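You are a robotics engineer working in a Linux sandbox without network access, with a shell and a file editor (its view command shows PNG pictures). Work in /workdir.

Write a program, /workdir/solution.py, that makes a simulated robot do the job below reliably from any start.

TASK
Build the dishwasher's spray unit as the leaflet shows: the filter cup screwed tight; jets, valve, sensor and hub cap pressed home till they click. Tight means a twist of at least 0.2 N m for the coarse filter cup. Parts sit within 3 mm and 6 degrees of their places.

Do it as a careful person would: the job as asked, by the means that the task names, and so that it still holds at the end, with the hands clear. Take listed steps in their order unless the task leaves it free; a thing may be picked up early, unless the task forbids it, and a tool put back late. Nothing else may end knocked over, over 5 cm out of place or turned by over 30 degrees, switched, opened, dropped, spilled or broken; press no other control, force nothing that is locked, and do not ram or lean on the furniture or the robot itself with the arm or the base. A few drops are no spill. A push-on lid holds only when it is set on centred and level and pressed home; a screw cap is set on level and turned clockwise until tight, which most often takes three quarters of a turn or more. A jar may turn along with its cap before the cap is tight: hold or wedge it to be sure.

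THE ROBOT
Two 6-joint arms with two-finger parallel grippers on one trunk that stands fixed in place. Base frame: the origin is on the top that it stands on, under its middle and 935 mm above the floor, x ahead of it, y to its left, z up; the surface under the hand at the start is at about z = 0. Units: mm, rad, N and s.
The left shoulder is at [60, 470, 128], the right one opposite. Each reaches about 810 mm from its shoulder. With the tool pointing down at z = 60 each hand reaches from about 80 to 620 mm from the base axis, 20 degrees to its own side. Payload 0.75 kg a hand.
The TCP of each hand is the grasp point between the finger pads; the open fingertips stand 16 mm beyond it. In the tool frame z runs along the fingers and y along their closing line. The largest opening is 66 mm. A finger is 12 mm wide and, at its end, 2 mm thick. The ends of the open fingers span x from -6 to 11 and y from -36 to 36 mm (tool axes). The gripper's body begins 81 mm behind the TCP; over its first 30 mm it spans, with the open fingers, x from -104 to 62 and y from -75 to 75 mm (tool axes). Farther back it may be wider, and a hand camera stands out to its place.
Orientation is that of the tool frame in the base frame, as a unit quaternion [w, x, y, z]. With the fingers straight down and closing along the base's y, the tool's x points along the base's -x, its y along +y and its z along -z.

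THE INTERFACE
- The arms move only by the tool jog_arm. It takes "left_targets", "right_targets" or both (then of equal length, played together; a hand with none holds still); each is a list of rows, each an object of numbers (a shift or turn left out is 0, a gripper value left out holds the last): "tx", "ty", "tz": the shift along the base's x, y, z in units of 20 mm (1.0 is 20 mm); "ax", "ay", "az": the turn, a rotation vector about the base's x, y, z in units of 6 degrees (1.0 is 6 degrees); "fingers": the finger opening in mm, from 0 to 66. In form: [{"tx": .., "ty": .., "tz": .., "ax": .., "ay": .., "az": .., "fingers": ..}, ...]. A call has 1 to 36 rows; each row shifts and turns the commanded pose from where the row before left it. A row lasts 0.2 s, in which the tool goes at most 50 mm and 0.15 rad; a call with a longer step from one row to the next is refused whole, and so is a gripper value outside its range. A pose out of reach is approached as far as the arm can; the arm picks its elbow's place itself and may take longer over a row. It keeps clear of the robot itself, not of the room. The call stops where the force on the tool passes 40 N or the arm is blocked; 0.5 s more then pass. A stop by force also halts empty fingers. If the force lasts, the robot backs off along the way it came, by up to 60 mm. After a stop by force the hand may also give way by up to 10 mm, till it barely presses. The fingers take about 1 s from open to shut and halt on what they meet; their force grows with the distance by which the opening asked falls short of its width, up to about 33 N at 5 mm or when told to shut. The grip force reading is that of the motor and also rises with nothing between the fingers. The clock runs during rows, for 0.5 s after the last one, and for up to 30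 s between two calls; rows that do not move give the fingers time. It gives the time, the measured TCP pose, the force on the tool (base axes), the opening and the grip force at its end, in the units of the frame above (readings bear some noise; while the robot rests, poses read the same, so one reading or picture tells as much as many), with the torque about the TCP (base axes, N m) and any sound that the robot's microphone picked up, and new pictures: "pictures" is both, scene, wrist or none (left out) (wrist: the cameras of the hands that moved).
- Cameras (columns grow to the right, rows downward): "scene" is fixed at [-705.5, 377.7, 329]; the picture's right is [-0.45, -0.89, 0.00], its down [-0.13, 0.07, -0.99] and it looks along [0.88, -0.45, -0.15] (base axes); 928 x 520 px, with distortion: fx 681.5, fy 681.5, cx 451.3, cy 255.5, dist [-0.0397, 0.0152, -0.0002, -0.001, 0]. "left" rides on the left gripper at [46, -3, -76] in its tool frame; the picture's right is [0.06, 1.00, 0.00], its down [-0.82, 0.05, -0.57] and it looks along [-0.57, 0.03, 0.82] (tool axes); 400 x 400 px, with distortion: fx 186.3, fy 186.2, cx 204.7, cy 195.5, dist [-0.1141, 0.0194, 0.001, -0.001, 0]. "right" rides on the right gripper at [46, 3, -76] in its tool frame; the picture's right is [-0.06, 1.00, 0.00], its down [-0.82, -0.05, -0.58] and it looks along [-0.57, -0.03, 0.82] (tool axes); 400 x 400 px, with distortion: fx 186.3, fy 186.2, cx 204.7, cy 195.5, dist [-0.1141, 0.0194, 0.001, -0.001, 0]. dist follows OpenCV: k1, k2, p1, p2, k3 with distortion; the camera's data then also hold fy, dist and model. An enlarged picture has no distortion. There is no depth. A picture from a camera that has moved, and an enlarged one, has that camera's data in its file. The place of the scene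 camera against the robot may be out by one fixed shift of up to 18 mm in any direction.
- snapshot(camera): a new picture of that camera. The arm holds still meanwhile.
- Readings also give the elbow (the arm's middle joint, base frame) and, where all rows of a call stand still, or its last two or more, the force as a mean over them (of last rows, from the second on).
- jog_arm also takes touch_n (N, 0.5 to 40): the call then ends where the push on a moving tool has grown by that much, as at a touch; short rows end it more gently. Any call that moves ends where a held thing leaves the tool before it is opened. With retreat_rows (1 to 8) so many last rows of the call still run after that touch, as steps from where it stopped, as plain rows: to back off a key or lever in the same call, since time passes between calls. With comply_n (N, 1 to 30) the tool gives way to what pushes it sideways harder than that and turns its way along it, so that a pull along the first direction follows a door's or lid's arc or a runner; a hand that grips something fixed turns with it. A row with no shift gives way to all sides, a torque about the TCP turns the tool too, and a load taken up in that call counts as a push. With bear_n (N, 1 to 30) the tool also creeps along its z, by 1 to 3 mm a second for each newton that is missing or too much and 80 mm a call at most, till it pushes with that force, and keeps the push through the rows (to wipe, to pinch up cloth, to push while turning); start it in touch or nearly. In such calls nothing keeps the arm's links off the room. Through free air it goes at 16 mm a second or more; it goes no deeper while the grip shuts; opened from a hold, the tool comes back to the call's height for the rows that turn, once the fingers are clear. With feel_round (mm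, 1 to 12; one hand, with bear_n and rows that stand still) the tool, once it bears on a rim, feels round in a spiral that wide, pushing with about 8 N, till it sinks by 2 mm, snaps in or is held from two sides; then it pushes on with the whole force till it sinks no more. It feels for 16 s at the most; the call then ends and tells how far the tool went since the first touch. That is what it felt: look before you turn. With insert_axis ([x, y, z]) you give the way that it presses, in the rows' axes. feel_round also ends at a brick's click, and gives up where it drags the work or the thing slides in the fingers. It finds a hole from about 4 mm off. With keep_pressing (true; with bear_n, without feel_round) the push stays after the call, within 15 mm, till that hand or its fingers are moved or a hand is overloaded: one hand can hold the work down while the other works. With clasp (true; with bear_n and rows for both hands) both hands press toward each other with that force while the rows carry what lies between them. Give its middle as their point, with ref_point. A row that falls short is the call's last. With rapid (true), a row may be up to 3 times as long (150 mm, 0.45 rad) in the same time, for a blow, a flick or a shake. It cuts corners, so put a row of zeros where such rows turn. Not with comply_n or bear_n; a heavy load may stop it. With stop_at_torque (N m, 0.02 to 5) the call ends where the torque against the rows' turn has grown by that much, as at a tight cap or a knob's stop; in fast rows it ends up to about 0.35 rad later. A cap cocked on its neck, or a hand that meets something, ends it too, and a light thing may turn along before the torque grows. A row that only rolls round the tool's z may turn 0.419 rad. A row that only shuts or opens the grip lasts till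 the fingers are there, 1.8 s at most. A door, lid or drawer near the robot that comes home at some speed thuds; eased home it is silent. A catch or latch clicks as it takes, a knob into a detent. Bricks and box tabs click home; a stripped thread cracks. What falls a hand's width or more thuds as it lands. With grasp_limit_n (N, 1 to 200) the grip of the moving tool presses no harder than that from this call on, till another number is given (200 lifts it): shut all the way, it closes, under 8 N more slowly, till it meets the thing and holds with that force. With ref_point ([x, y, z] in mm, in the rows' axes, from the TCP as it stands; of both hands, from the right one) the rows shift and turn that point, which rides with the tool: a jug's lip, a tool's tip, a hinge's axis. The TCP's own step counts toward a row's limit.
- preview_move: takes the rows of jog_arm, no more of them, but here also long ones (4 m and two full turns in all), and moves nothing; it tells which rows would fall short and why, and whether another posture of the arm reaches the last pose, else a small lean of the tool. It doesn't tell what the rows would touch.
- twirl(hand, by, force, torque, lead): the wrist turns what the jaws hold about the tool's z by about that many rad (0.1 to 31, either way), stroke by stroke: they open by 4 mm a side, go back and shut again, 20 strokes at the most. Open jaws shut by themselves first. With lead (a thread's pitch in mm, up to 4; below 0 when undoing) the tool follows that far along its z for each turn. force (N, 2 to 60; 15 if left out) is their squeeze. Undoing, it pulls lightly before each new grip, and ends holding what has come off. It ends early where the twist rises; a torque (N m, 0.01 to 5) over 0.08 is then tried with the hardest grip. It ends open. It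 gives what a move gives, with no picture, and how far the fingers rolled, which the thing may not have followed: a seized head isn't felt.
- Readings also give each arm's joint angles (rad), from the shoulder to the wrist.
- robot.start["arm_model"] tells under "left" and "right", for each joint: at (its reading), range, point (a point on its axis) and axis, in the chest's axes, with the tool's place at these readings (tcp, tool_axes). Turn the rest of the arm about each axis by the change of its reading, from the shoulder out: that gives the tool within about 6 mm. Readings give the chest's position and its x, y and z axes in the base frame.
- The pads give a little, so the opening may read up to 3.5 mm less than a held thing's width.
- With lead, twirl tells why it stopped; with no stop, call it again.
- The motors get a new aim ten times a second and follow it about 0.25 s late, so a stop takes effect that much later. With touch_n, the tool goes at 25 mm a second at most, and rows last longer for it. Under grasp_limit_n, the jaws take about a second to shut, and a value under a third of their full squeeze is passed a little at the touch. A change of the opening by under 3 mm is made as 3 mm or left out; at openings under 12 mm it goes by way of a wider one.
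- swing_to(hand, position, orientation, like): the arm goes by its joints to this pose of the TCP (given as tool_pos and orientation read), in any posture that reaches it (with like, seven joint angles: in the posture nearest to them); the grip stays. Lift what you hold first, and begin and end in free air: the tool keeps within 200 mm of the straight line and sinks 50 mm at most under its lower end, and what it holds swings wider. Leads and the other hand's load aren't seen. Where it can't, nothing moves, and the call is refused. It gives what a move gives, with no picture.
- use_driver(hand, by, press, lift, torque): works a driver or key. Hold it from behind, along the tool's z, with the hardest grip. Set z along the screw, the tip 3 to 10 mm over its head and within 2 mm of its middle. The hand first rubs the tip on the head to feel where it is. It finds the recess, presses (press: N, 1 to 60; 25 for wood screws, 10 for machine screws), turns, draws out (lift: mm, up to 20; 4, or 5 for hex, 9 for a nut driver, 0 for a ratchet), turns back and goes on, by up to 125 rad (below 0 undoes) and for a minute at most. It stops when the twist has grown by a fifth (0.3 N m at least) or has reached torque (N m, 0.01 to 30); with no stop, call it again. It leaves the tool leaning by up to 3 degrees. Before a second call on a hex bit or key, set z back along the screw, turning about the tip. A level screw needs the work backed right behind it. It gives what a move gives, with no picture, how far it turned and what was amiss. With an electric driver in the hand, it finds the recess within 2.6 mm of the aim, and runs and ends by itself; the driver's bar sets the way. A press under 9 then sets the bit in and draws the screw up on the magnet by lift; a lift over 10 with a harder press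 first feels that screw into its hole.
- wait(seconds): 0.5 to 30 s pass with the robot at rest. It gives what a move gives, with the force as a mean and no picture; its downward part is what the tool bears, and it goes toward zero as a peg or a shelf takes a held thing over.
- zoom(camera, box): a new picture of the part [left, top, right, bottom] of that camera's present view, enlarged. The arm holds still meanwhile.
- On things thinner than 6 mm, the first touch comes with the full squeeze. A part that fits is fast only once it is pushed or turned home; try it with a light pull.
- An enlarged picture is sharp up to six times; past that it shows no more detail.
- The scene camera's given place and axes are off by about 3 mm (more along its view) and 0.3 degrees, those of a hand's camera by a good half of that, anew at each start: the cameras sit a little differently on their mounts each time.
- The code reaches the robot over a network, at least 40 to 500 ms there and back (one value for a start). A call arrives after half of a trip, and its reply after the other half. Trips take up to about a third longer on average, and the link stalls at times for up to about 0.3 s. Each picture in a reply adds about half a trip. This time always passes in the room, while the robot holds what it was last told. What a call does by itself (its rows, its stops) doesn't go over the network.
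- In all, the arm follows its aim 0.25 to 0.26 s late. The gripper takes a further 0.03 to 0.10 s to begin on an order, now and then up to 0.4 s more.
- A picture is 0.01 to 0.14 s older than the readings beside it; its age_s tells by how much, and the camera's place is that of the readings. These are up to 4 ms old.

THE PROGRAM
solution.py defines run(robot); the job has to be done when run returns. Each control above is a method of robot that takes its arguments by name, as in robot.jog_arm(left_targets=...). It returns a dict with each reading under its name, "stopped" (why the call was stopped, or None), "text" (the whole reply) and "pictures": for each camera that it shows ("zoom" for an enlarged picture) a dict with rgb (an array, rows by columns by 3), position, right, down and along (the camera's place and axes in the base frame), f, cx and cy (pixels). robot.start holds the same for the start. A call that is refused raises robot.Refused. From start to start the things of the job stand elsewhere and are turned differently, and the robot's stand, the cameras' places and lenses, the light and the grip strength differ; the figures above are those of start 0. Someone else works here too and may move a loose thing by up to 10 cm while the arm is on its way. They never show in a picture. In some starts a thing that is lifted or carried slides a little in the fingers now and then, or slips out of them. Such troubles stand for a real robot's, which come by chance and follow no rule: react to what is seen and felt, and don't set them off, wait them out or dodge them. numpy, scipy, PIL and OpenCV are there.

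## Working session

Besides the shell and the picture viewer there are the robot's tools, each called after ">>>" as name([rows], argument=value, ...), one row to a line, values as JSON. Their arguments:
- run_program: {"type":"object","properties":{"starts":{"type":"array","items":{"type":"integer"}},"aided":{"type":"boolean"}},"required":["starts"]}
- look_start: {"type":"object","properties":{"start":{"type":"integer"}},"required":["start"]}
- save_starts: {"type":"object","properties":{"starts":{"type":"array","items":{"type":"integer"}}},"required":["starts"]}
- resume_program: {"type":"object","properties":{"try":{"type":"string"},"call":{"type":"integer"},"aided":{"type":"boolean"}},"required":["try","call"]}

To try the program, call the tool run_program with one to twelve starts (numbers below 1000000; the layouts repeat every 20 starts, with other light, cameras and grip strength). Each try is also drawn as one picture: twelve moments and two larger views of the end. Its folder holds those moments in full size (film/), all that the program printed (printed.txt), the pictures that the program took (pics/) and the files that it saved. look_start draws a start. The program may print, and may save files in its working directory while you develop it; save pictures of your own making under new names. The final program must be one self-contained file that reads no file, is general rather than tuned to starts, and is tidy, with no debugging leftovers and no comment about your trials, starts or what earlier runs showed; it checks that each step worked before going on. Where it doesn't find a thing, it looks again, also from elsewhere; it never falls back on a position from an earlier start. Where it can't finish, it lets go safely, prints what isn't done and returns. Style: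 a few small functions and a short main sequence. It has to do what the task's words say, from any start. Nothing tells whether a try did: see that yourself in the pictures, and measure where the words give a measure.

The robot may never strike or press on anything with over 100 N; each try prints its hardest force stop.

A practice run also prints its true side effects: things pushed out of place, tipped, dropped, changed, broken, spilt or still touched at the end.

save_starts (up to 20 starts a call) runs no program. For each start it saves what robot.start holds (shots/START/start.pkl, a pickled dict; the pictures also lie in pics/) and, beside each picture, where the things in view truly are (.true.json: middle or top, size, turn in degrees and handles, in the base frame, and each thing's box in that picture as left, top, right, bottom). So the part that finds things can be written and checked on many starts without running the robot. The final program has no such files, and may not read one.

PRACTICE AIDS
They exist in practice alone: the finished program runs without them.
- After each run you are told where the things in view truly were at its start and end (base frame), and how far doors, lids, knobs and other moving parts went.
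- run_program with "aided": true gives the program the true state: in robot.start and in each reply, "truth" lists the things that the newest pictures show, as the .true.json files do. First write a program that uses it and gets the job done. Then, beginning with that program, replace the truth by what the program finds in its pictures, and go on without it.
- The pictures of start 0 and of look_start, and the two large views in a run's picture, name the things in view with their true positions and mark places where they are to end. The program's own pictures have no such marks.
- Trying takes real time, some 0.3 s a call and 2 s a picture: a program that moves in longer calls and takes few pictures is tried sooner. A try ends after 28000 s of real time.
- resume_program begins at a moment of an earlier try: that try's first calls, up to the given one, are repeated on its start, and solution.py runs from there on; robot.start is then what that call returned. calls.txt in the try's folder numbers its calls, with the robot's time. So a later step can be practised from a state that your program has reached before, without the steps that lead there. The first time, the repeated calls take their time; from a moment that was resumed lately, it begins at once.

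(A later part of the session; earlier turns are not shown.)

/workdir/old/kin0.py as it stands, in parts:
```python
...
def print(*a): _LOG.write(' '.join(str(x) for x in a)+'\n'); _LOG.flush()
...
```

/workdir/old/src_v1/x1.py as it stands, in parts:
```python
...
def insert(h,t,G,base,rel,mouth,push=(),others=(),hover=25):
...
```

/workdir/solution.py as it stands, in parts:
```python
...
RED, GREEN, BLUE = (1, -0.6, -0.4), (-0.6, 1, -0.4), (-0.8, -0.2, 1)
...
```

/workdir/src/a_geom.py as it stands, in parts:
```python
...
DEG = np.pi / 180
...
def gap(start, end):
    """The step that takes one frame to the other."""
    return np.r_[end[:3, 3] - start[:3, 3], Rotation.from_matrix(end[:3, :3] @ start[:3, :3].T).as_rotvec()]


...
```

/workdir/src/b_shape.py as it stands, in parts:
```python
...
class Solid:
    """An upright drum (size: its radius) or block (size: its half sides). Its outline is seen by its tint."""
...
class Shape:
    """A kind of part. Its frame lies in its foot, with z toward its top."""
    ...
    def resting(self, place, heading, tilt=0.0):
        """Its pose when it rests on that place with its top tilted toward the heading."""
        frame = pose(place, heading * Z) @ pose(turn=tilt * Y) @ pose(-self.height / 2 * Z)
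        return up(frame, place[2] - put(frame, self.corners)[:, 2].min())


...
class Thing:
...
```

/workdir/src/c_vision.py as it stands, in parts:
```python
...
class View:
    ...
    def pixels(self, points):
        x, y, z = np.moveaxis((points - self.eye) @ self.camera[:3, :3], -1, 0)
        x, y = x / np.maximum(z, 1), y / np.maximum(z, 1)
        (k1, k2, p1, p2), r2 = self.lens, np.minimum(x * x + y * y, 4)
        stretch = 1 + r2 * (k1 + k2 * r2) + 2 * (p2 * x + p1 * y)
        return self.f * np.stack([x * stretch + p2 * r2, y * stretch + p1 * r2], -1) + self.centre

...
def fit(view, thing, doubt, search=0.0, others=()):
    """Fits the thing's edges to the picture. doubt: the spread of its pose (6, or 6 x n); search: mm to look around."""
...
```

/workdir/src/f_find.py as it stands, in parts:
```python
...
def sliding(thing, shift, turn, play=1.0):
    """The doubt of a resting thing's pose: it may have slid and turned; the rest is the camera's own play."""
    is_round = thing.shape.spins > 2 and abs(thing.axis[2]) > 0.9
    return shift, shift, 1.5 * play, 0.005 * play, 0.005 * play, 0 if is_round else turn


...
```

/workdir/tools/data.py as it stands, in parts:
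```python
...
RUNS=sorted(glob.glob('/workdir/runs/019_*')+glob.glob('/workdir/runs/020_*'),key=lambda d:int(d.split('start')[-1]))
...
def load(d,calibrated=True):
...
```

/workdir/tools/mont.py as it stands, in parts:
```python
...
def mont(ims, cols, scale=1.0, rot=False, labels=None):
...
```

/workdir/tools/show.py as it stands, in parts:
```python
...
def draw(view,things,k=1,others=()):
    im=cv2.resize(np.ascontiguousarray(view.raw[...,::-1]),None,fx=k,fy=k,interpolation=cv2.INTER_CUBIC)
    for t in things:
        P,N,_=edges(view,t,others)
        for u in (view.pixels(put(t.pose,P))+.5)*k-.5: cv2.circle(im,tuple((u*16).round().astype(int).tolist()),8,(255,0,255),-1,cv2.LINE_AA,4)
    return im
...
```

```bash
cd /workdir && cat src/e_room.py src/f_find.py
```

```text
# ---------------------------------------------------------------- keeping clear of things

HAND_BODY = (((-74, (-19, 19), (-75, 75)), (-98, (-24, 24), (-75, 75))),                                    # rail
             ((-73, (40, 61), (-9, 9)), (-93, (30, 62), (-12, 12)), (-110, (20, 50), (-12, 12))),           # camera
             ((-97, (-104, -100), (-22, 22)), (-118, (-114, -40), (-22, 22)), (-138, (-75, -40), (-22, 22))),  # bracket
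             ((-98, (-36, 32), (-40, 40)), (-140, (-38, 32), (-30, 30))))                                   # motor
ARM_BASE = Shape('arm base', [Solid(0, 22, 108), Solid(0, 80, 80), Solid(0, 165, 62)])
MAST = Shape('mast', [Solid(0, 62, 48), Solid(0, 160, 35, x=-5), Solid(0, 500, 40, x=-35)])
FIXTURES = [Thing(MAST, pose())] + [Thing(ARM_BASE, pose(shoulder(side) * (1, 1, 0))) for side in SIDES.values()]


class Bench:
    """The two hands and all that is known to be on the counter."""

    def __init__(self, robot):
        self.readings = dict(robot.start)
        self.hands = [Hand(robot, self, name) for name in SIDES]
        self.things = []
        self.clutter = grid(steps(100, 700, 15), steps(-700, 700, 15), [135])


@cache
def hand_points(opening):
    """Points (tool frame) that stand for the hand, and how far each is to keep from things."""
    finger = np.vstack([cloud(FINGER[:2], 7), cloud(FINGER[1:], 14)]) + opening / 2 * Y
    points = np.vstack([finger, finger * (1, -1, 1)] + [cloud(slices, 19) for slices in HAND_BODY])
    return points, np.minimum(0.8 + 0.07 * (16 - points[:, 2]), 10)


def link_points(side, q):
    """Points along the middle of the upper arm, and of the forearm up to the hand."""
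    tool, places, _ = chain(side, q)
    return np.linspace(places[1], places[2], 12), np.vstack([np.linspace(places[2], places[4], 12), put(tool, -165 * Z)])


def strain(side, tool):
    """How awkward a pose is for the arm; infinite if it is out of reach."""
    q = joints_for(side, tool)
    if q is None or np.any(q < LOWEST + 0.14) or np.any(q > HIGHEST - 0.14) or q[4] < 0.25:
        return np.inf
    return np.sum(np.square([np.arccos(np.clip(-tool[2, 2], -1, 1)) / 0.8, 0.35 / (q[2] - ELBOW_CRANK), q[3] / 2.5,
                             0.35 / q[4], q[5] / 4]))


class Space:
    """The room that a hand has while the other one stands at a given pose, or else at home."""

    def __init__(self, hand, other_tool=None, without=()):
        other, other_tool = hand.other, hand.other.home if other_tool is None else other_tool
        forearm = link_points(other.side, joints_for(other.side, other_tool))[1]
        self.hand, self.things = hand, FIXTURES + [t for t in hand.bench.things if t not in (hand.held, *without)]
        self.tree = cKDTree(np.vstack([hand.bench.clutter, put(other_tool, hand_points(20)[0])]
                                      + [forearm + 35 * way for way in (X, Y, Z, -X, -Y, -Z)]))

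    def distance(self, points):
        return np.minimum(clearance(points, self.things), self.tree.query(points, distance_upper_bound=70)[0] - 10)

    def room(self, tool, opening, floor=0, laden=False):
        """The room to spare round the arm at this pose (mm); below zero if there is too little."""
        hand, (points, margins) = self.hand, hand_points(round(opening))
        if laden and hand.held:
            load = put(inv(hand.grasp), hand.held.shape.points)
            points, margins = np.vstack([points, load]), np.r_[margins, np.full(len(load), -5)]
        points, q = put(tool, points), joints_for(hand.side, tool)
        if q is None or np.any(points[:, 2] < floor + margins):
            return -99.0
        upper_arm, forearm = link_points(hand.side, q)
        if cKDTree(np.vstack([upper_arm, forearm[:-5]])).query(points)[0].min() < 45:
            return -99.0
        return min((self.distance(points) - margins).min(), self.distance(forearm).min() - 42)

    def easiest(self, tools, opening, rise=35):
        """The cost and the number of the pose that is best reached from this far above."""
        strains = [max(strain(self.hand.side, tool), strain(self.hand.side, up(tool, rise))) for tool in tools]
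        best = np.inf, None
        for i in np.argsort(strains):
            if strains[i] + 0.2 >= best[0]:
                break
            room = self.room(tools[i], opening)
            room = min(room, self.room(up(tools[i], rise), opening)) if room > 0 else room
            cost = strains[i] + 3 * max(0, 1 - room / 10) ** 2
            if room > 0 and cost < best[0]:
                best = cost, i
        return best


def climb(hand, q, level):
    """Joint angles that take the tool up to that level: straight while the arm reaches, then from the shoulder."""
    tool, path = hand.true_pose(q, hand.errors), [q]
    for rise in np.arange(25, level - tool[2, 3] + 13, 25):
        q = hand.joints_at(up(tool, rise))
        path.append(q if q is not None and q[2] > 0.5 and q[4] > 0.2 else path[-1] - (0, 0.045, 0, 0, 0, 0))
    return path


def route(hand, target, opening):
    """Joint angles for a clear way to the target: up, across (with the arm drawn in, if need be) and down."""
    space, start, end = Space(hand, hand.other.tool), hand.joints, hand.joints_at(target)

    def is_clear(path, spare, floor):
        return all(space.room(hand.true_pose(q, hand.errors), opening, floor, True) > spare for q in path)

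    if end is None:
        raise Trouble('out of reach')
    for via in [], [np.r_[q[0], hand.joints_at(hand.home)[1:5], q[5]] for q in (start, end)]:
        for level in (0, 90, 130, 170, 210, 250, 300):
            out, back = climb(hand, start, level), climb(hand, end, level)
            corners = [out[-1], *via, back[-1]]
            across = np.vstack([steps(a, b, (0.03, 0.03, 0.04, 0.08, 0.08, 0.12)) for a, b in zip(corners, corners[1:])])
            if is_clear(across[::-1], 14, 25) and is_clear(out[2:] + back[1:], -4, 0):
                return out + corners + back[::-1]
    raise Trouble('no clear way for the %s hand' % hand.name)


def travel(hand, target, opening=None, alone=True):
    """Takes the hand to the target through free air. If it is to work alone, the other hand goes home first."""
    if alone:
        park(hand.other)
    if not hand.aim_is_known:
        hand.follow(climb(hand, hand.joints, min(hand.tool[2, 3] + 60, 230)))
        hand.swing(hand.joints)
    hand.follow(route(hand, target, max(hand.opening, opening or 0)), opening)
    if norm(gap(hand.tool, target)[:3]) > 10:
        hand.aim, hand.aim_is_known = hand.joints, False
        raise Trouble('the %s hand did not arrive' % hand.name)


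def park(hand):
    if norm(gap(hand.tool, hand.home)[:3]) > 20:
        travel(hand, hand.home, alone=False)


# ---------------------------------------------------------------- finding the things

CELL = 2.5
COUNTER = grid(steps(-20, 620, CELL), steps(-590, 480, CELL), [0]).reshape(len(steps(-20, 620, CELL)), -1, 3)


def unexplained(view, things):
    """The free pixels that show none of these things."""
    return cv2.erode(view.free_of([put(thing.pose, solid.corners()) for thing in things for solid in thing.shape.solids]), None)


def top_view(views, known, height, tint):
    """A map of how much of the tint there is at that height: the median of the views that show each place."""
    layers, places = [], COUNTER + height * Z
    for view in views:
        pixels = view.pixels(places)
        likeness = view.rgb @ tint - 2 * abs(view.rgb @ np.cross(tint, unit(np.ones(3))))
        likeness = likeness if tint in (LIGHT, DARK) else np.maximum(likeness, 0)
        seen = view.sample(pixels, unexplained(view, known)) & (norm(places - view.eye, axis=-1) < 1.8 * view.eye[2])
        layers.append(np.where(seen, view.sample(pixels, np.float32(likeness)), np.inf))
    layers = np.sort(layers, 0)
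    count = np.isfinite(layers).sum(0, keepdims=True)
    median = np.take_along_axis(layers, np.maximum(count - 1, 0) // 2, 0)[0]
    return np.where(count[0], median, np.median(median[count[0] > 0]))


def spots(views, known, mark, floor, count):
    """The places that look most like the mark, each with its strength."""
    middle, inner, outer, tint = mark
    radii = np.hypot(*np.meshgrid(*[np.arange(-15, 16) * CELL] * 2))
    inside = (radii >= inner) & (radii <= outer)
    around = [radii < inner - 2] * (inner > 0) + [(radii > outer + 1) & (radii < outer + 8)]
    likeness = top_view(views, known, floor + middle[2], tint)
    strength = np.min([cv2.filter2D(likeness, -1, inside / inside.sum() - rest / rest.sum()) for rest in around], 0)
    peaks = (strength == cv2.dilate(strength, np.ones((9, 9)))) & (strength > 3)
    return sorted(zip(strength[peaks], COUNTER[peaks] + floor * Z), key=lambda spot: -spot[0])[:count]


def guesses(views, known, shape, floor=0, slack=7):
    """Where the shape's marks suggest it: for each such place its strength and the poses it may have there."""
    if len(shape.marks) == 1:
        attitudes = [(0, 0)] + [(heading, shape.lies) for heading in turns(12)[:6 if shape.disc else 12] if shape.lies]
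        return [(strength, [shape.resting(place, *angles) for angles in attitudes])
                for strength, place in spots(views, known, shape.marks[0], floor, KIT.count(shape) + 2)]
    first, second = (np.multiply(mark[0], (1, 1, 0)) for mark in shape.marks)
    ones, others = (spots(views, known, mark, floor, 25) for mark in shape.marks)
    pairs = [(min(s, t), [pose(a, (bearing(b - a) - bearing(second - first)) * Z) @ pose(-first)])
             for s, a in ones for t, b in others if abs(norm(b - a) - norm(second - first)) < slack]
    return sorted(pairs, key=lambda pair: -pair[0])[:6]


def sliding(thing, shift, turn, play=1.0):
    """The doubt of a resting thing's pose: it may have slid and turned; the rest is the camera's own play."""
    is_round = thing.shape.spins > 2 and abs(thing.axis[2]) > 0.9
    return shift, shift, 1.5 * play, 0.005 * play, 0.005 * play, 0 if is_round else turn


def best_fit(views, known, shape, poses):
    """The pose, out of these, that the three views with the best sight of the place bear out best."""
    first = Thing(shape, poses[0])
    views = sorted(views, key=lambda view: -unhidden(view, first.points, known).mean() ** 2 / norm(first.middle - view.eye))[:3]
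    fits = []
    for thing in (Thing(shape, frame) for frame in poses):
        each = [fit(view, thing, sliding(thing, 4, 0.2, 0.2), 0.15 * shape.width + 2, known) for view in views]
        fits.append(Fit(max(each, key=lambda found: found.score).pose, np.mean([found.score for found in each])))
    return max(fits, key=lambda found: found.score)


def find_parts(views, known, shapes, floor=0):
    """Those of the shapes that the views show resting at that height."""
    parts = []
    for shape in dict.fromkeys(shapes):
        guessed = guesses(views, known + parts, shape, floor)
        fits = [(strength, best_fit(views, known + parts, shape, poses))
                for strength, poses in guessed if strength > 0.3 * guessed[0][0]]
        for strength, found in sorted(fits, key=lambda entry: -entry[0] * entry[1].score ** 4):
            part = Thing(shape, found.pose)
            is_new = clearance(part.middle[None], known + parts)[0] > 3
            log('cand', shape.name, float(strength), found.score, part.middle, is_new)
            if found.score > 0.5 and is_new and sum(other.shape is shape for other in parts) < shapes.count(shape):
                parts.append(part)
    return parts


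def sight_sump(view, guess, others=()):
    rough = fit(view, Thing(SUMP, guess), (10, 10, 10, 0.05, 0.05, 0.1), 25, others)
    return fit(view, Thing(SUMP, rough.pose), (20, 20, 20, 0.1, 0.1, 0.1), 0, others)


def find_sump(views):
    """The sump's rough pose, from views that need not agree with each other."""
    fits = [sight_sump(view, poses[0]) for view in views for _, poses in guesses([view], [], SUMP, slack=12)[:3]]
    best = max(fits, key=lambda found: found.count * found.score ** 4, default=Fit(None))
    if best.score < 0.55:
        raise Trouble('the sump is not to be seen')
    return SUMP.resting(best.pose[:3, 3] * (1, 1, 0), bearing(best.pose[:, 0]))


def find_clutter(views, known):
    """Points that fill whatever else stands about: the places that look bright in nearly all views."""
    points = grid(steps(100, 760, 10), steps(-700, 560, 10), steps(30, 280, 10))
    points, seen, dark = points, np.zeros(len(points)), np.zeros(len(points))
    for view in views:
        grey, free = view.rgb.mean(-1), unexplained(view, known)
        bright = cv2.dilate(np.uint8(grey > 1.8 * np.percentile(grey[free > 0], 30)), np.ones((7, 7)))
        pixels = view.pixels(points.reshape(67, -1, 3))
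        shown = view.sample(pixels, free).ravel()
        seen, dark = seen + shown, dark + shown * (1 - view.sample(pixels, bright).ravel())
    return points[(seen >= 4) & (dark <= 0.1 * seen)]
```

```bash
cd /workdir && cat src/x1.py src/z_dev.py build.sh lg tools/data.py tools/find.py tools/fake.py
```

```text
STATIONS = ((250, 400), (370, 400), (470, 370), (440, 190), (360, 90), (250, 90), (150, 160), (190, 300))
def overview(bench):
    views=[]
    for h in bench.hands:
        for x,y in STATIONS:
            travel(h,pose((x,-y*h.side,220))@attitude(0)); views.append(h.look())
    return views
def survey(bench,S):
    sight=[]
    for h in bench.hands[::-1]:
        C=put(S,(25,0,60)); az=bearing(C-shoulder(h.side))
        for dy,tilt in ((150,-25),(120,-45),(60,-25),(10,-25),(0,0),(-60,-5),(-100,-30),(-150,-45)):
            for back in range(0,260,20):
                T=attitude(az+dy*DEG,tilt*DEG); T=pose(C-back*unit((C-shoulder(h.side))*(1,1,0)))@T@pose(-np.array([46,0,-76])-245*unit(np.array([-.3,0,.95])))
                if strain(h.side,T)<3.5 and Space(h).room(T,66)>14: break
            else: log('skip',h.name,dy); continue
            travel(h,T); v=h.look(); F=fit(v,Thing(SUMP,S),(10,10,10,.05,.05,.05),25); F=fit(v,Thing(SUMP,F.pose),(20,20,20,.1,.1,.1))
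            log(h.name,dy,tilt,back,T[:3,3],F.score,F.count,g6(S,F.pose))
            if F.score>.7: sight.append((v,F))
    S=calibrate(bench.hands,sight,S)
    for h in bench.hands: log(h.errors[:6]/DEG,h.errors[12:15])
    return S
def face(bench, point, sight, distance):
    options=[]
    for h in bench.hands:
        for roll in turns(12):
            T=pose(point-distance*sight)@attitude(bearing(sight),np.arccos(-sight[2]))@pose(turn=roll*Z)@pose(-h.mount[:3,3])
            if strain(h.side,T)<9: options.append((strain(h.side,T)+abs(joints_for(h.side,T)-h.joints).max(),h,T))
    for c,h,T in sorted(options,key=lambda o:o[0]):
        if Space(h).room(T,66)>14: travel(h,T); return h
def run(robot):
    import json,glob
    b=Bench(robot); tr=robot.start['truth']; tr=tr['things'] if isinstance(tr,dict) else tr
    s=[t for t in tr if 'sump' in t['name']][0]; S=pose((*s['centre'][:2],0),s['yaw']*DEG*Z)@pose((-25,3.5,0))
    overview(b); S=survey(b,S); _pickle.dump((S,[(h.errors,h.mount) for h in b.hands],robot.start),open('state.pkl','wb'))
    for name,k in (('sensor',1),('wash',2),('drive',1),('cup',1),('valve',1)):
        for t in [t for t in tr if name in t['name'] and 'sump' not in t['name']][:k]:
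            c=np.array(t['centre'])
            for end in (0,180)[:1+(name!='valve')]:
                a=(t['yaw']+end)*DEG
                try: h=face(b,c,np.array([.57*np.cos(a),.57*np.sin(a),-.82]),300)
                except Trouble as e: log('trouble',e); continue
                if h: h.look(c+grid((-1,1),(-1,1),(-1,1))*max(t['size'])/2)
                log('inspect',name,end,h and h.name)


# ================================================================ DEV ONLY
import os as _os, pickle as _pickle, time as _time, traceback as _tb
np.set_printoptions(precision=1, suppress=True, linewidth=200)
class _Dev:
    file = None; n = 0; clock = 0; calls = []
def log(*a):
    if _Dev.file is None: _Dev.file = open('log.txt', 'w')
    _Dev.file.write('%4d %6.1f ' % (_Dev.n, _Dev.clock) + ' '.join('%.2f' % x if isinstance(x, float) else str(x) for x in a) + '\n'); _Dev.file.flush()
def g6(a, b): return gap(a, b) * np.repeat((1, 1 / DEG), 3)
class _Spy:
    def __init__(s, robot): s.robot, s.start, s.Refused, s.last = robot, robot.start, robot.Refused, dict(robot.start)
    def __getattr__(s, name):
        def f(**kw):
            try: r = getattr(s.robot, name)(**kw)
            except s.Refused as e:
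                log('REFUSED', name, e); raise
            _Dev.n += 1; s.last.update(r); _Dev.clock = s.last['clock']
            odd = [l for l in r['text'].split('\n') if not l.startswith(('left', 'right', 'clock', 'chest', 'taken')) and 'times; it has' not in l]
            if odd or r['stopped']: log('   *', name, r['stopped'] or '', ' | '.join(odd)[:400])
            _Dev.calls.append((name, kw, {k: v for k, v in r.items() if k not in ('pictures', 'text')}))
            return r
        return f
_look = Hand.look
def _look2(self, *a, **k):
    v = _look(self, *a, **k); v.n = _Dev.n; p, q, op = v.source
    _Dev.calls[-1][2]['view'] = dict(pic={k: x for k, x in p.items() if k != 'rgb'}, camera=v.camera, tool=v.tool, q=q, op=op, hand=self.name, fits=[])
    cv2.imwrite('v%04d.png' % v.n, p['rgb'][..., ::-1]); return v
Hand.look = _look2
_glide = Hand.glide
def _glide2(self, target, *a, **k):
    b = self.joints; lead = self.lead.copy(); r = _glide(self, target, *a, **k)
    _Dev.calls[-1][2]['glide'] = dict(hand=self.name, before=b, want=self.joints_at(target), got=self.joints, lead=lead, miss=g6(target, self.tool), caller=_tb.extract_stack()[-2].name); return r
Hand.glide = _glide2
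_fit = fit
def fit(view, thing, doubt, search=0.0, others=()):
    F = _fit(view, thing, doubt, search, others)
    if hasattr(view, 'n'): _Dev.calls[view.n - 1][2]['view']['fits'].append((thing.shape.name, thing.pose, doubt, search, F.pose, F.score, F.count, [(o.shape.name, o.pose) for o in others]))
    return F
_run = run
def run(robot):
    t = _time.time()
    try: _run(_Spy(robot))
    except Exception:
        log('CRASH', _tb.format_exc())
    finally:
        log('END real %.0f cpu %.0f' % (_time.time() - t, _time.process_time())); _pickle.dump(_Dev.calls, open('calls.pkl', 'wb'))
cd /workdir; cat src/[a-w]_*.py "$@" src/z_dev.py > solution.py; python3 -m py_compile solution.py
#!/bin/bash
d=$(ls -d /workdir/runs/*$1* | tail -1); echo $d; cut -c1-${2:-200} $d/log.txt | tr -s ' '
import sys; sys.path.insert(0,'/workdir/tools')
from show import *
import json,time
RUNS=sorted(glob.glob('/workdir/runs/019_*')+glob.glob('/workdir/runs/020_*'),key=lambda d:int(d.split('start')[-1]))
class R:
    def __init__(s,start): s.start=start
def load(d,calibrated=True):
    S,cal,start=pickle.load(open(d+'/state.pkl','rb')); b=Bench(R(start)); H={h.name:h for h in b.hands}
    if calibrated:
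        for h,(e,m) in zip(b.hands,cal): h.errors=e
    V=[]
    for n,c in enumerate(calls(d),1):
        if 'view' in c[2]:
            g=getview(d,n); v=H[g.w['hand']].view(*g.source); v.raw=g.raw; v.num=n; V.append(v)
    n=int(d.split('start')[-1])%20; tr={}
    for c in ('scene','left','right'):
        for t in json.load(open(f'/workdir/shots/{n}/pics/000_{c}.true.json'))['things']: tr[t['name'],tuple(t['centre'])]=t
    return b,S,[v for v in V if v.f<250],[v for v in V if v.f>250],list(tr.values())
import sys; sys.path.insert(0,'/workdir/tools')
import show
L=[]; show.log=lambda *a: L.append(a)
from data import *
for d in [r for r in RUNS if len(sys.argv)<2 or r.split('start')[-1] in sys.argv[1:]]:
    b,S,V,Zm,tr=load(d,False); t=time.time(); S0=find_sump(V[:16]); t1=time.time()
    b,S,V,Zm,tr=load(d); L.clear(); K=FIXTURES+[Thing(SUMP,S)]; P=find_parts(V,K,KIT); t2=time.time()
    print(d[-7:],'sump',(gap(S,S0)[[0,1,5]]*(1,1,57)).round(),'%.0fs %.0fs'%(t1-t,t2-t1),len(P))
    pickle.dump([(p.shape.name,p.pose) for p in P],open(d+'/parts.pkl','wb')); out=[]
    for sh in dict.fromkeys(KIT):
        o=sh.name.split()[-1 if sh not in(BEARING,THRUST,DRIVE_JET,WASH_JET) else 0]+':'
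        for a in L:
            if a[1]==sh.name and a[5]:
                p=[p for p in P if p.shape is sh and norm(p.middle-a[4])<.01]; e=''
                if p:
                    c=put(p[0].pose,(sh.corners.min(0)+sh.corners.max(0))/2); m=[x for x in tr if sh.name in x['name'] and norm((x['centre']-c)[:2])<14]
                    if not m: e='?'
                    elif sh.lies:
                        k=180 if sh.disc else 360; dy=(bearing(p[0].axis)/DEG-m[0]['yaw']-180+k/2)%k-k/2; dt=np.arccos(p[0].axis[2])/DEG-m[0]['tilt']
                        e='T!' if abs(dt)>20 else 'y%d'%dy if m[0]['tilt'] and abs(dy)>10 else ''
                o+=(' %d/%d%s' if p else ' (%d/%d%s)')%(a[2],a[3]*100,e)
        out.append(o)
    print('   ',' '.join(out))
"""kinematic stand-in for the robot, to catch slips in the code"""
import sys; sys.path.insert(0,'/workdir'); import os; os.chdir('/workdir/tmp')
import solution as s, numpy as np, pickle, json
class Fake:
    Refused=ValueError
    def __init__(f,n):
        f.start=pickle.load(open(f'/workdir/shots/{n}/start.pkl','rb')); f.start['truth']=json.load(open(f'/workdir/shots/{n}/pics/000_scene.true.json'))['things']; f.r=dict(f.start)
        f.T={h:s.chain(k,np.delete(f.r[h+'_joint angles'],2))[0] for h,k in s.SIDES.items()}
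        f.M={h:np.linalg.inv(f.T[h])@s.camera_reading(f.start['pictures'][h]) for h in f.T}
    def reply(f,dt,**k):
        for h,sd in s.SIDES.items():
            q=s.joints_for(sd,f.T[h]); q=q+s.DROOP*s.weight_torques(sd,q); f.r[h+'_joint angles']=np.insert(q,2,0); f.r[h+'_tool_pos']=s.chain(sd,q)[0][:3,3]
        f.r['clock']+=dt; return dict(f.r,stopped=None,text='clock',**k)
    def jog_arm(f,**kw):
        for h in f.T:
            for r in kw.get(h+'_targets',[]):
                g=np.array([r[k] for k in s.ROW_KEYS])*s.ROW_UNITS; assert s.norm(g[:3])<50 and s.norm(g[3:])<.15 and len(kw[h+'_targets'])<37
                f.T[h]=s.moved(f.T[h],np.array([r[k] for k in s.ROW_KEYS])*s.ROW_UNITS); n=len(kw[h+'_targets'])
                if 'fingers' in r: f.r[h+'_opening']=r['fingers']
        return f.reply(n*.2+.7)
    def swing_to(f,hand,like,**k): f.T[hand]=s.chain(s.SIDES[hand],np.delete(like,2))[0]; return f.reply(1)
    def snapshot(f,camera,box=None):
        C=f.T[camera]@f.M[camera]; p=dict(f.start['pictures'][camera],position=C[:3,3],right=C[:3,0],down=C[:3,1],along=C[:3,2]); return f.reply(.3,pictures={camera:p,'zoom':p})
    zoom=snapshot
if __name__=='__main__':
    s.STICTION*=0; s.GRIND*=0; s.run(Fake(int(sys.argv[1])))
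```

```bash
cd /workdir && cat old/src_v1/x1.py old/src_v1/x2.py src/x2.py tools/show.py
```

```text
PINCH=np.array([2.,0,16])
def attitude(heading, tilt=0.0):
    return pose(turn=heading * Z) @ pose(turn=(np.pi - tilt) * Y)
def tool_at(point, heading, tilt=0.0, depth=0.0):
    return pose(point) @ attitude(heading, tilt) @ pose(depth * Z - PINCH)
def up(T,d): return moved(T,np.array([0,0,d]))
def travel(h,T,z=215):
    if h.tool[2,3]<z-15:
        for zz in (z,z-30,z-60):
            U=up(h.tool,zz-h.tool[2,3])
            if h.joints_at(U) is not None: h.glide(U,35); break
    for zz in range(int(z),0,-10):
        q=h.joints_at(up(T,max(0,zz-T[2,3])))
        if q is not None: break
    h.swing(q)
    if T[2,3]<zz: h.settle(T,3,1,stride=35)
def park(h): travel(h,tool_at((290,-400*h.side,230),0))
def survey(hands,S):
    sight=[]
    for h,o in (hands,hands[::-1]):
        park(o); C=put(S,(25,0,60)); az=bearing(C-shoulder(h.side))
        for dy,tilt in ((0,0),(60,-25),(120,-45),(150,-25),(10,-25),(-60,-5),(-100,-30),(-150,-45)):
            for back in range(0,260,20):
                T=attitude(az+dy*DEG,tilt*DEG); T=pose(C-back*unit((C-shoulder(h.side))*(1,1,0)))@T@pose(-np.array([46,0,-76])-245*unit(np.array([-.3,0,.95])))
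                q=h.joints_at(T)
                if q is not None and q[2]>.6: break
            else: continue
            h.swing(q); v=h.look(); F=fit(v,Thing(SUMP,S),(10,10,10,.05,.05,.05),25); F=fit(v,Thing(SUMP,F.pose),(20,20,20,.1,.1,.1))
            log(h.name,dy,tilt,back,T[:3,3],F.score,F.count,g6(S,F.pose))
            if F.score>.7: sight.append((v,F))
    S=calibrate(hands,sight,S)
    for h in hands: log(h.errors[:6]/DEG,h.errors[12:15])
    return S
def span(t): return put(t.pose,np.vstack([s.corners() for s in t.shape.solids]))
def find(h,t,doubt=(4,4,2,.02,.02,.1),search=8,others=(),pts=None):
    v=h.look(span(t) if pts is None else pts); F=fit(v,t,doubt,search,others); log('find',t.shape.name,F.score,F.count,g6(t.pose,F.pose)); t.pose=F.pose
def inhand(h,t,G,others=()):
    t.pose=h.tool@inv(G); v=h.look(span(t)); t.pose=v.tool@inv(G); F=fit(v,t,(1.5,1.5,1.5,.05,.05,.05),2,others); G2=inv(F.pose)@v.tool
    log('inhand',t.shape.name,F.score,F.count,g6(inv(G),inv(G2)),'op',h.opening); return G2
def pick(h,t,G,width,back=35):
    T=t.pose@G; travel(h,T@pose(-back*Z)); h.grip(min(66,width+16)); find(h,t)
    T=t.pose@G; h.settle(T@pose(-12*Z),1,2); h.settle(T,.7,3,stride=6); log('at grasp',g6(T,h.tool))
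    log('grip',h.grip(0),h.readings[h.name+'_gripper_force'],g6(T,h.tool))
    G=inv(t.pose)@h.tool; h.glide(up(h.tool,50),12); return inhand(h,t,G)
def state(h,t,G,goal,what): log(what,g6(goal,h.tool@inv(G)),'F',h.readings[h.name+'_ft_force'],'op',h.opening)
def insert(h,t,G,base,rel,mouth,push=(),others=(),hover=25):
    travel(h,up(base.pose@rel@G,mouth+hover),max(215,(base.pose@rel@G)[2,3]+mouth+hover)); G=inhand(h,t,G); t.pose=h.tool@inv(G); b=Thing(base.shape,base.pose)
    v=h.look(); F=fit(v,b,(3,3,3,.005,.005,.05),4,[t,*others]); log('base',F.score,F.count,g6(b.pose,F.pose)); b.pose=F.pose
    goal=b.pose@rel; find(h,b,(1,1,1,.002,.002,.002),0,[t,*others],put(goal,circle(0,0,mouth,30)))
    goal=b.pose@rel
    for k in range(3):
        h.settle(up(goal@G,mouth+4),.8,3); state(h,t,G,goal,'above')
        h.glide(up(goal@G,max(-1,mouth-(3 if push else 7))),2); state(h,t,G,goal,'in'); h.look(put(goal,circle(0,0,mouth,30)))
        if g6(goal,h.tool@inv(G))[2]<mouth-(.8 if push else 3): break
    if not push:
        h.glide(up(goal@G,-2),6); state(h,t,G,goal,'down')
    h.heard=''
    for p in push:
        h.push(-p*Z); state(h,t,G,goal,'push %d'%p)
        if 'snap' in h.heard: break
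    if push: h.push(0*Z)
    h.look(); state(h,t,G,goal,'end'); t.pose=goal; return G
def poke(h,t,heading,push):
    top=put(t.pose,t.shape.height*Z); T=tool_at(top,heading); travel(h,up(T,25),top[2]+70); h.grip(0); h.settle(up(T,10),.8,3); h.glide(up(T,2),3); h.heard=''
    for p in push:
        h.push(-p*Z); log('poke',p,g6(T,h.tool),h.readings[h.name+'_ft_force'])
        if 'snap' in h.heard: break
    h.look(); h.glide(up(T,40)); h.grip(40); find(h,Thing(t.shape,t.pose),(2,2,3,.05,.05,.05),3)
def leave(h,t,by=10):
    h.grip(min(66,h.opening+by)); h.glide(h.tool@pose(-40*Z)); find(h,Thing(t.shape,t.pose),(2,2,3,.05,.05,.05),3)
def lying(c,yaw,tilt,hh): return pose(c,yaw*DEG*Z)@pose(turn=tilt*DEG*Y)@pose((0,0,-hh/2))
def yawed(p,a): return pose(p,a*DEG*Z)
def restore(robot,path):
    d=_pickle.load(open(path,'rb')); rd=dict(d[2]); rd.update(robot.start); robot.start=d[2]; robot.last.update(rd); rd.update(robot.wait(seconds=.5))
    hands=[Hand(robot,dict(d[2]),n) for n in SIDES]
    for h,(e,m) in zip(hands,d[1]): h.errors,h.mount,h.readings=e,m,rd; h.aim=h.aim_for(h.joints,0)
    return hands,Thing(SUMP,d[0])
def run(robot):
    (L,R),S=restore(robot,'/workdir/runs/007_start0/state.pkl'); h=R
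    h.glide(up(h.tool,40)); h.swing(h.joints)
    CUP2=Shape('filter cup', [Solid(0, 47, 19.5, ANY, bevel=1.5), Solid(47, 51, 29, ANY, bevel=0.7), Solid(51, 70, 22)])
    t=Thing(CUP2,S.pose@pose((82,0,16.4))); o=[Thing(TUBE,S.pose@pose((82,0,11.5)))]
    for a in range(0,360,30): 
        q=h.joints_at(tool_at(put(t.pose,49*Z),a*DEG,0,5)); log(a,None if q is None else q[5])
    a0=min(range(0,360,10),key=lambda a: abs((h.joints_at(tool_at(put(t.pose,49*Z),a*DEG,0,5)) if h.joints_at(tool_at(put(t.pose,49*Z),a*DEG,0,5)) is not None else np.full(6,9))[5]+2.2))*DEG
    travel(h,tool_at(put(t.pose,90*Z),a0),150); h.grip(66)
    for stroke in range(4):
        find(h,t,(3,3,2,.01,.01,0),6,o); c=put(t.pose,49*Z)
        T=tool_at(c,a0,0,5); h.settle(up(T,14),1,2); h.settle(T,.7,3,stride=6); log('grip',h.grip(0,grasp_limit_n=20),h.readings['right_gripper_force'],g6(T,h.tool),h.readings['right_moment'])
        T=h.tool; a=0; done=False
        for k in range(8):
            path=[pose(c-(a+b)*4/6.28*Z,-(a+b)*Z)@pose(-c)@T for b in np.arange(1,9)*.06]; a+=.48
            aims=[h.aim_for(h.joints_at(p),0) for p in path]
            ok=h.jog(aims,stop_at_torque=0.3); q=h.joints
            log('turn',a,'lag %.4f'%(aims[-1][5]-q[5]),g6(path[-1],h.tool),h.readings['right_ft_force'],h.readings['right_moment'],h.opening)
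            if not ok: done=True; break
        h.look(); h.grip(66); h.glide(up(h.tool,40))
        if not h.aim_is_known: h.swing(h.joints)
        h.settle(tool_at(put(t.pose,90*Z),a0-a/2),9,1); h.settle(tool_at(put(t.pose,90*Z),a0),2,1)
        v=h.look(); F=fit(v,S,(3,3,3,.005,.005,.05),4,[t,*o]); log('sump',F.score,g6(S.pose,F.pose))
        if done and stroke: break
def run(robot):
    (L,R),S=restore(robot,'/workdir/runs/007_start0/state.pkl'); h=R
    h.glide(up(h.tool,40)); h.swing(h.joints)
    CUP2=Shape('filter cup', [Solid(0, 47, 19.5, ANY, bevel=1.5), Solid(47, 51, 29, ANY, bevel=0.7), Solid(51, 70, 22)])
    t=Thing(CUP2,S.pose@pose((82,0,16.4))); o=[Thing(TUBE,S.pose@pose((82,0,11.5)))]
    for a in range(0,360,30): 
        q=h.joints_at(tool_at(put(t.pose,49*Z),a*DEG,0,5)); log(a,None if q is None else q[5])
    a0=min(range(0,360,10),key=lambda a: abs((h.joints_at(tool_at(put(t.pose,49*Z),a*DEG,0,5)) if h.joints_at(tool_at(put(t.pose,49*Z),a*DEG,0,5)) is not None else np.full(6,9))[5]+2.2))*DEG
    travel(h,tool_at(put(t.pose,90*Z),a0),150); h.grip(66)
    for stroke in range(4):
        find(h,t,(3,3,2,.01,.01,0),6,o); c=put(t.pose,49*Z)
        T=tool_at(c,a0,0,5); h.settle(up(T,14),1,2); h.settle(T,.7,3,stride=6); log('grip',h.grip(0,grasp_limit_n=20),h.readings['right_gripper_force'],g6(T,h.tool),h.readings['right_moment'])
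        T=h.tool; a=0; done=False
        for k in range(8):
            path=[pose(c-(a+b)*4/6.28*Z,-(a+b)*Z)@pose(-c)@T for b in np.arange(1,9)*.06]; a+=.48
            aims=[h.aim_for(h.joints_at(p),0) for p in path]
            ok=h.jog(aims,stop_at_torque=0.3); q=h.joints
            log('turn',a,'lag %.4f'%(aims[-1][5]-q[5]),g6(path[-1],h.tool),h.readings['right_ft_force'],h.readings['right_moment'],h.opening)
            if not ok: done=True; break
        h.look(); h.grip(66); h.glide(up(h.tool,40))
        if not h.aim_is_known: h.swing(h.joints)
        h.settle(tool_at(put(t.pose,90*Z),a0-a/2),9,1); h.settle(tool_at(put(t.pose,90*Z),a0),2,1)
        v=h.look(); F=fit(v,S,(3,3,3,.005,.005,.05),4,[t,*o]); log('sump',F.score,g6(S.pose,F.pose))
        if done and stroke: break
"""show.py RUN n n ... : montage of logged views with their fits -> tmp/a.png"""
import sys,glob,pickle
sys.path.insert(0,'/workdir/tools'); from mont import mont
for f in sorted(glob.glob('/workdir/src/[a-w]_*.py')): exec(compile(open(f).read(),f,'exec'))
np.set_printoptions(precision=2,suppress=True,linewidth=200)
SH={s.name:s for s in list(globals().values()) if isinstance(s,Shape)}
def rundir(r): return sorted(glob.glob('/workdir/runs/%s'%r) or glob.glob('/workdir/runs/*_start%s'%r))[-1]
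_C={}
def calls(d):
    if d not in _C: _C[d]=pickle.load(open(d+'/calls.pkl','rb'))
    return _C[d]
def getview(d,n):
    w=calls(d)[n-1][2]['view']; p=dict(w['pic']); p['rgb']=cv2.imread(d+'/v%04d.png'%n)[...,::-1]
    v=View(p,w['camera'],[put(w['tool'],b) for b in finger_blinds(w['op'])]); v.tool=w['tool']; v.w=w; v.raw=p['rgb']; v.source=(p,w['q'],w['op']); return v
def draw(view,things,k=1,others=()):
    im=cv2.resize(np.ascontiguousarray(view.raw[...,::-1]),None,fx=k,fy=k,interpolation=cv2.INTER_CUBIC)
    for t in things:
        P,N,_=edges(view,t,others)
        for u in (view.pixels(put(t.pose,P))+.5)*k-.5: cv2.circle(im,tuple((u*16).round().astype(int).tolist()),8,(255,0,255),-1,cv2.LINE_AA,4)
    return im
if __name__=='__main__':
    ims=[];lab=[];k=1
    for a in sys.argv[1:]:
        if a.startswith('k='): k=float(a[2:]); continue
        if a.endswith(':'): d=rundir(a[:-1]); continue
        lo,hi=(a.split('-')*2)[:2]
        for n in range(int(lo),min(int(hi),len(calls(d)))+1):
            if 'view' not in calls(d)[n-1][2]: continue
            v=getview(d,n); best={}
            for f in v.w['fits']:
                key=(f[0],tuple((f[4][:3,3]/40).round()))
                if key not in best or f[5]>=best[key][5]-.02: best[key]=f
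            ims.append(draw(v,[Thing(SH[f[0]],f[4]) for f in best.values() if f[5]>.3 or len(best)<4],k)); lab.append('%s:%d '%(d.split('start')[-1],n)+' '.join('%.2f'%f[5] for f in list(best.values())[:5]))
    cv2.imwrite('/workdir/tmp/a.png',mont(ims,min(len(ims),int(4.01/k)),labels=lab))
```

View /workdir/start0/pics/000_scene.png

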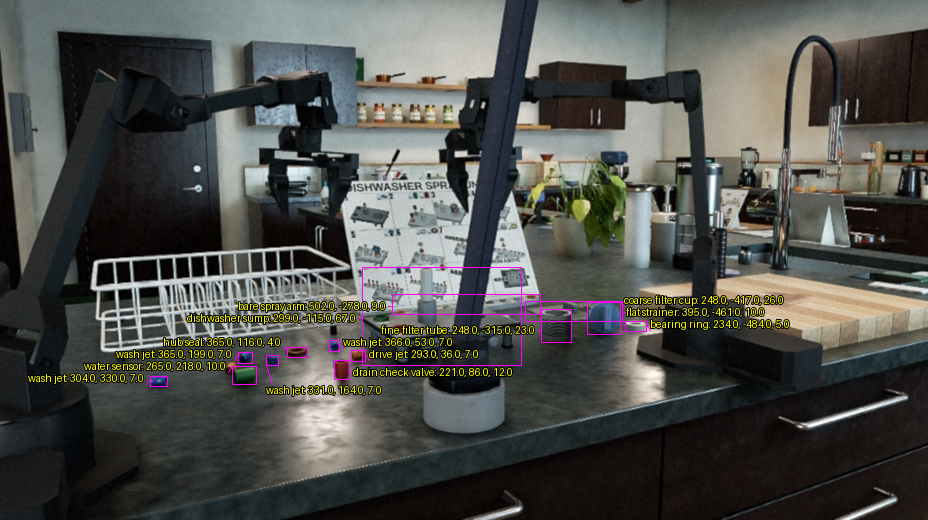

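```bash
cd /workdir && cat > tools/cupv.py <<'EOF'
import sys; sys.path.insert(0,'/workdir/tools')
from data import *
ims=[];lab=[]
for d in RUNS:
    b,S,V,Zm,tr=load(d)
    c=[t for t in tr if 'cup' in t['name']]
    if not c: continue
    c=c[0]; print(d[-7:],c['centre'],c['size'],c['yaw'],c['tilt'])
    for v in Zm:
        p=v.pixels(np.array([c['centre']]))[0]
        if abs(p-v.rgb.shape[0]/2).max()<70: ims.append(v.raw[...,::-1].copy()); lab.append(d[-7:]+':%d'%v.num)
cv2.imwrite('/workdir/tmp/a.png',mont([cv2.resize(i,(320,320)) for i in ims[:15]],5,labels=lab))
EOF
python3 tools/cupv.py
```

```text
_start1 [259.0, -327.0, 26.0] [58.0, 58.0, 70.0] 80.0 78
_start2 [287.0, -403.0, 35.0] [58.0, 58.0, 70.0] -90.0 0
_start3 [417.0, -307.0, 26.0] [58.0, 58.0, 70.0] -81.0 78
_start4 [265.0, -348.0, 26.0] [58.0, 58.0, 70.0] 51.0 78
_start8 [266.0, -275.0, 26.0] [58.0, 58.0, 70.0] -13.0 78
_start9 [258.0, -392.0, 35.0] [58.0, 58.0, 70.0] -90.0 0
start10 [241.0, -336.0, 26.0] [58.0, 58.0, 70.0] -127.0 78
start11 [213.0, -428.0, 26.0] [58.0, 58.0, 70.0] -157.0 78
start14 [255.0, -369.0, 35.0] [58.0, 58.0, 70.0] -112.0 0
start17 [243.0, -394.0, 35.0] [58.0, 58.0, 70.0] -67.0 0
```

View /workdir/tmp/a.png

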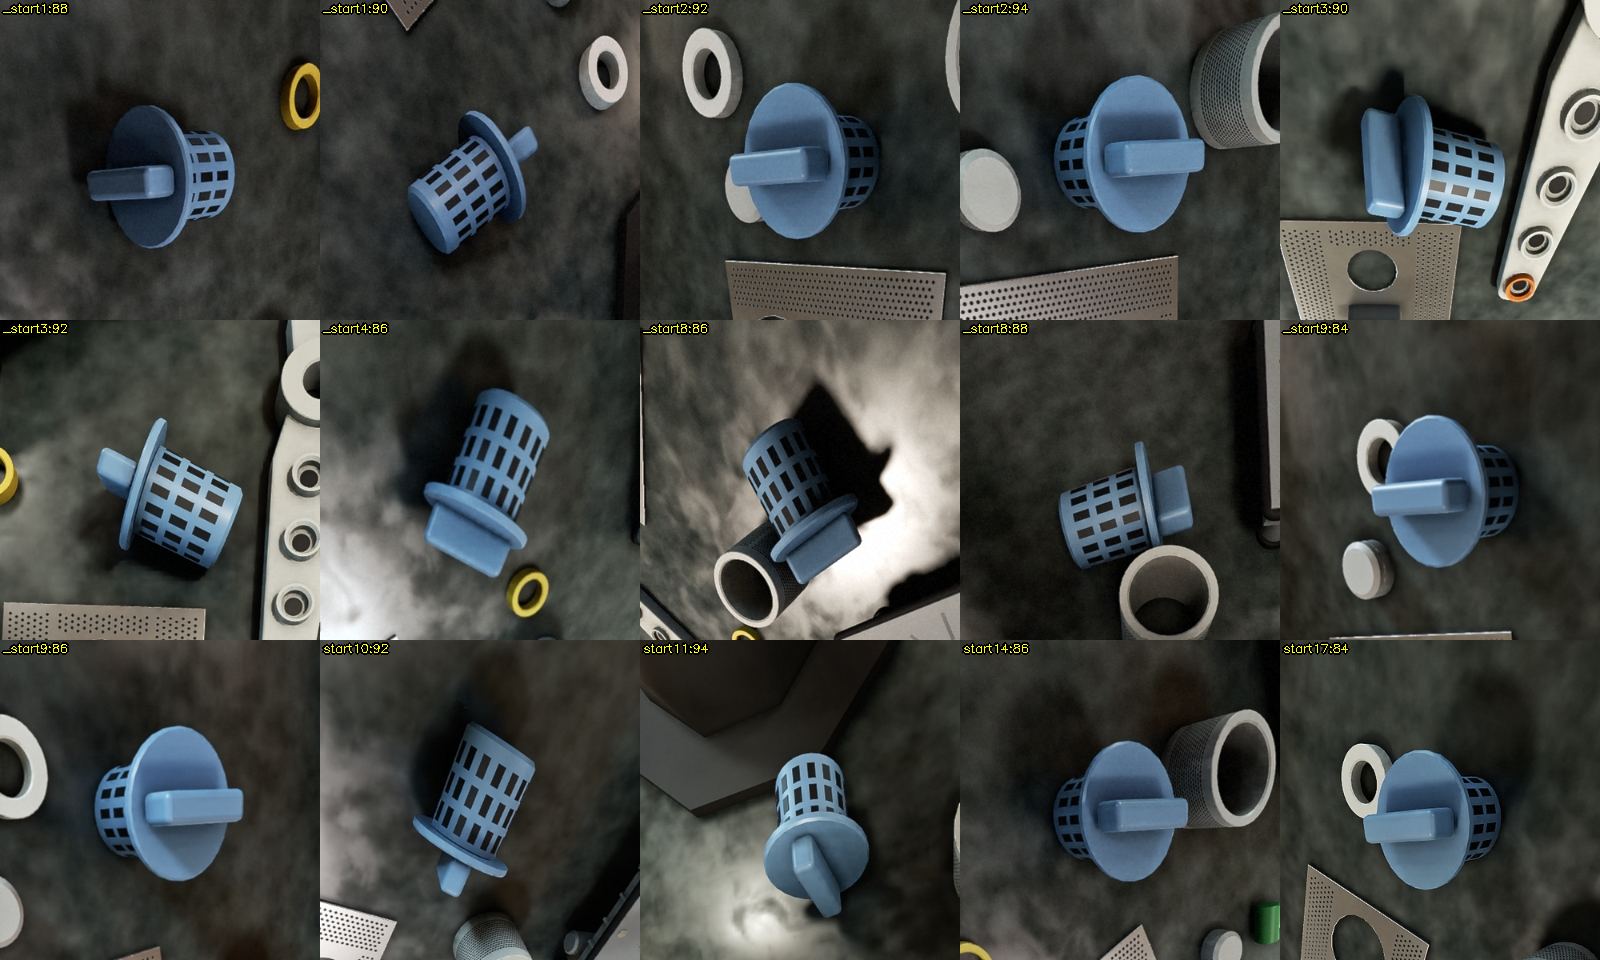

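```bash
cd /workdir && cat > tools/cupv.py <<'EOF'
import sys; sys.path.insert(0,'/workdir/tools')
from data import *
ims=[];lab=[]
CUP2 = Shape('filter cup', [Solid(0, 47, 19.8, BLUE, bevel=1.5), Solid(47, 51, 29, BLUE, bevel=0.7), Solid(51, 70, 21)], [],
            [(40 * Z, 0, 28, BLUE)], grip=49 * Z, width=58, lies=78 * DEG)
for d in RUNS:
    b,S,V,Zm,tr=load(d)
    c=[t for t in tr if 'cup' in t['name']][0]
    for v in Zm:
        p=v.pixels(np.array([c['centre']]))[0]
        if abs(p-v.rgb.shape[0]/2).max()<70:
            t=Thing(CUP2,CUP2.resting(np.r_[c['centre'][:2],0],(c['yaw']+180)*DEG,c['tilt']*DEG))
            F=fit(v,t,sliding(t,4,.1),8); F=fit(v,Thing(CUP2,F.pose),sliding(t,4,.1))
            print(d[-7:],v.num,(gap(t.pose,F.pose)*np.repeat((1,57),3)).round(1),round(F.score,2))
            ims.append(draw(v,[Thing(CUP2,F.pose)],1.5)[100:500,100:500]); lab.append(d[-7:]+':%d'%v.num)
cv2.imwrite('/workdir/tmp/a.png',mont([ims[i] for i in (0,1,2,4,5,6,7,8,11,12,13,14)],4))
EOF
python3 tools/cupv.py
```

```text
_start1 88 [ 1.9  1.3 -1.6 -0.9  0.1  0.2] 0.65
_start1 90 [ 1.3 -0.6 -1.6 -0.   0.  -0. ] 0.54
_start2 92 [-5.2  0.3 -0.2 -1.  -0.   0. ] 0.73
_start2 94 [-5.2  1.7  0.1  1.  -0.2 -0. ] 0.77
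_start3 90 [-6.  -2.9  2.8  0.1  0.  -2.8] 0.17
_start3 92 [-4.6  1.8  1.1 -0.  -0.   1.4] 0.11
_start4 86 [-5.9 -1.5 -0.7  0.   0.  -1. ] 0.12
_start8 86 [-2.4  1.2 -1.  -0.  -0.   1.3] 0.15
_start8 88 [ 5.5 -1.1  0.   0.   0.   1.2] 0.06
_start9 84 [-1.2  0.1 -0.2 -0.9 -0.1  0. ] 0.65
_start9 86 [-1.6  1.5  0.5  1.2 -0.1 -0. ] 0.78
start10 92 [ 0.6 -0.8  0.2  0.  -0.  -1.2] 0.11
start11 94 [-0.4 -0.2 -2.  -0.   0.1 -2.4] 0.21
start14 86 [-1.8 -2.9 -0.6  0.9 -0.4 -0. ] 0.74
start17 84 [ 5.   0.4 -0.7 -0.8 -0.5  0. ] 0.76
start17 86 [ 4.2  1.3 -0.5  1.   0.3 -0. ] 0.77
```

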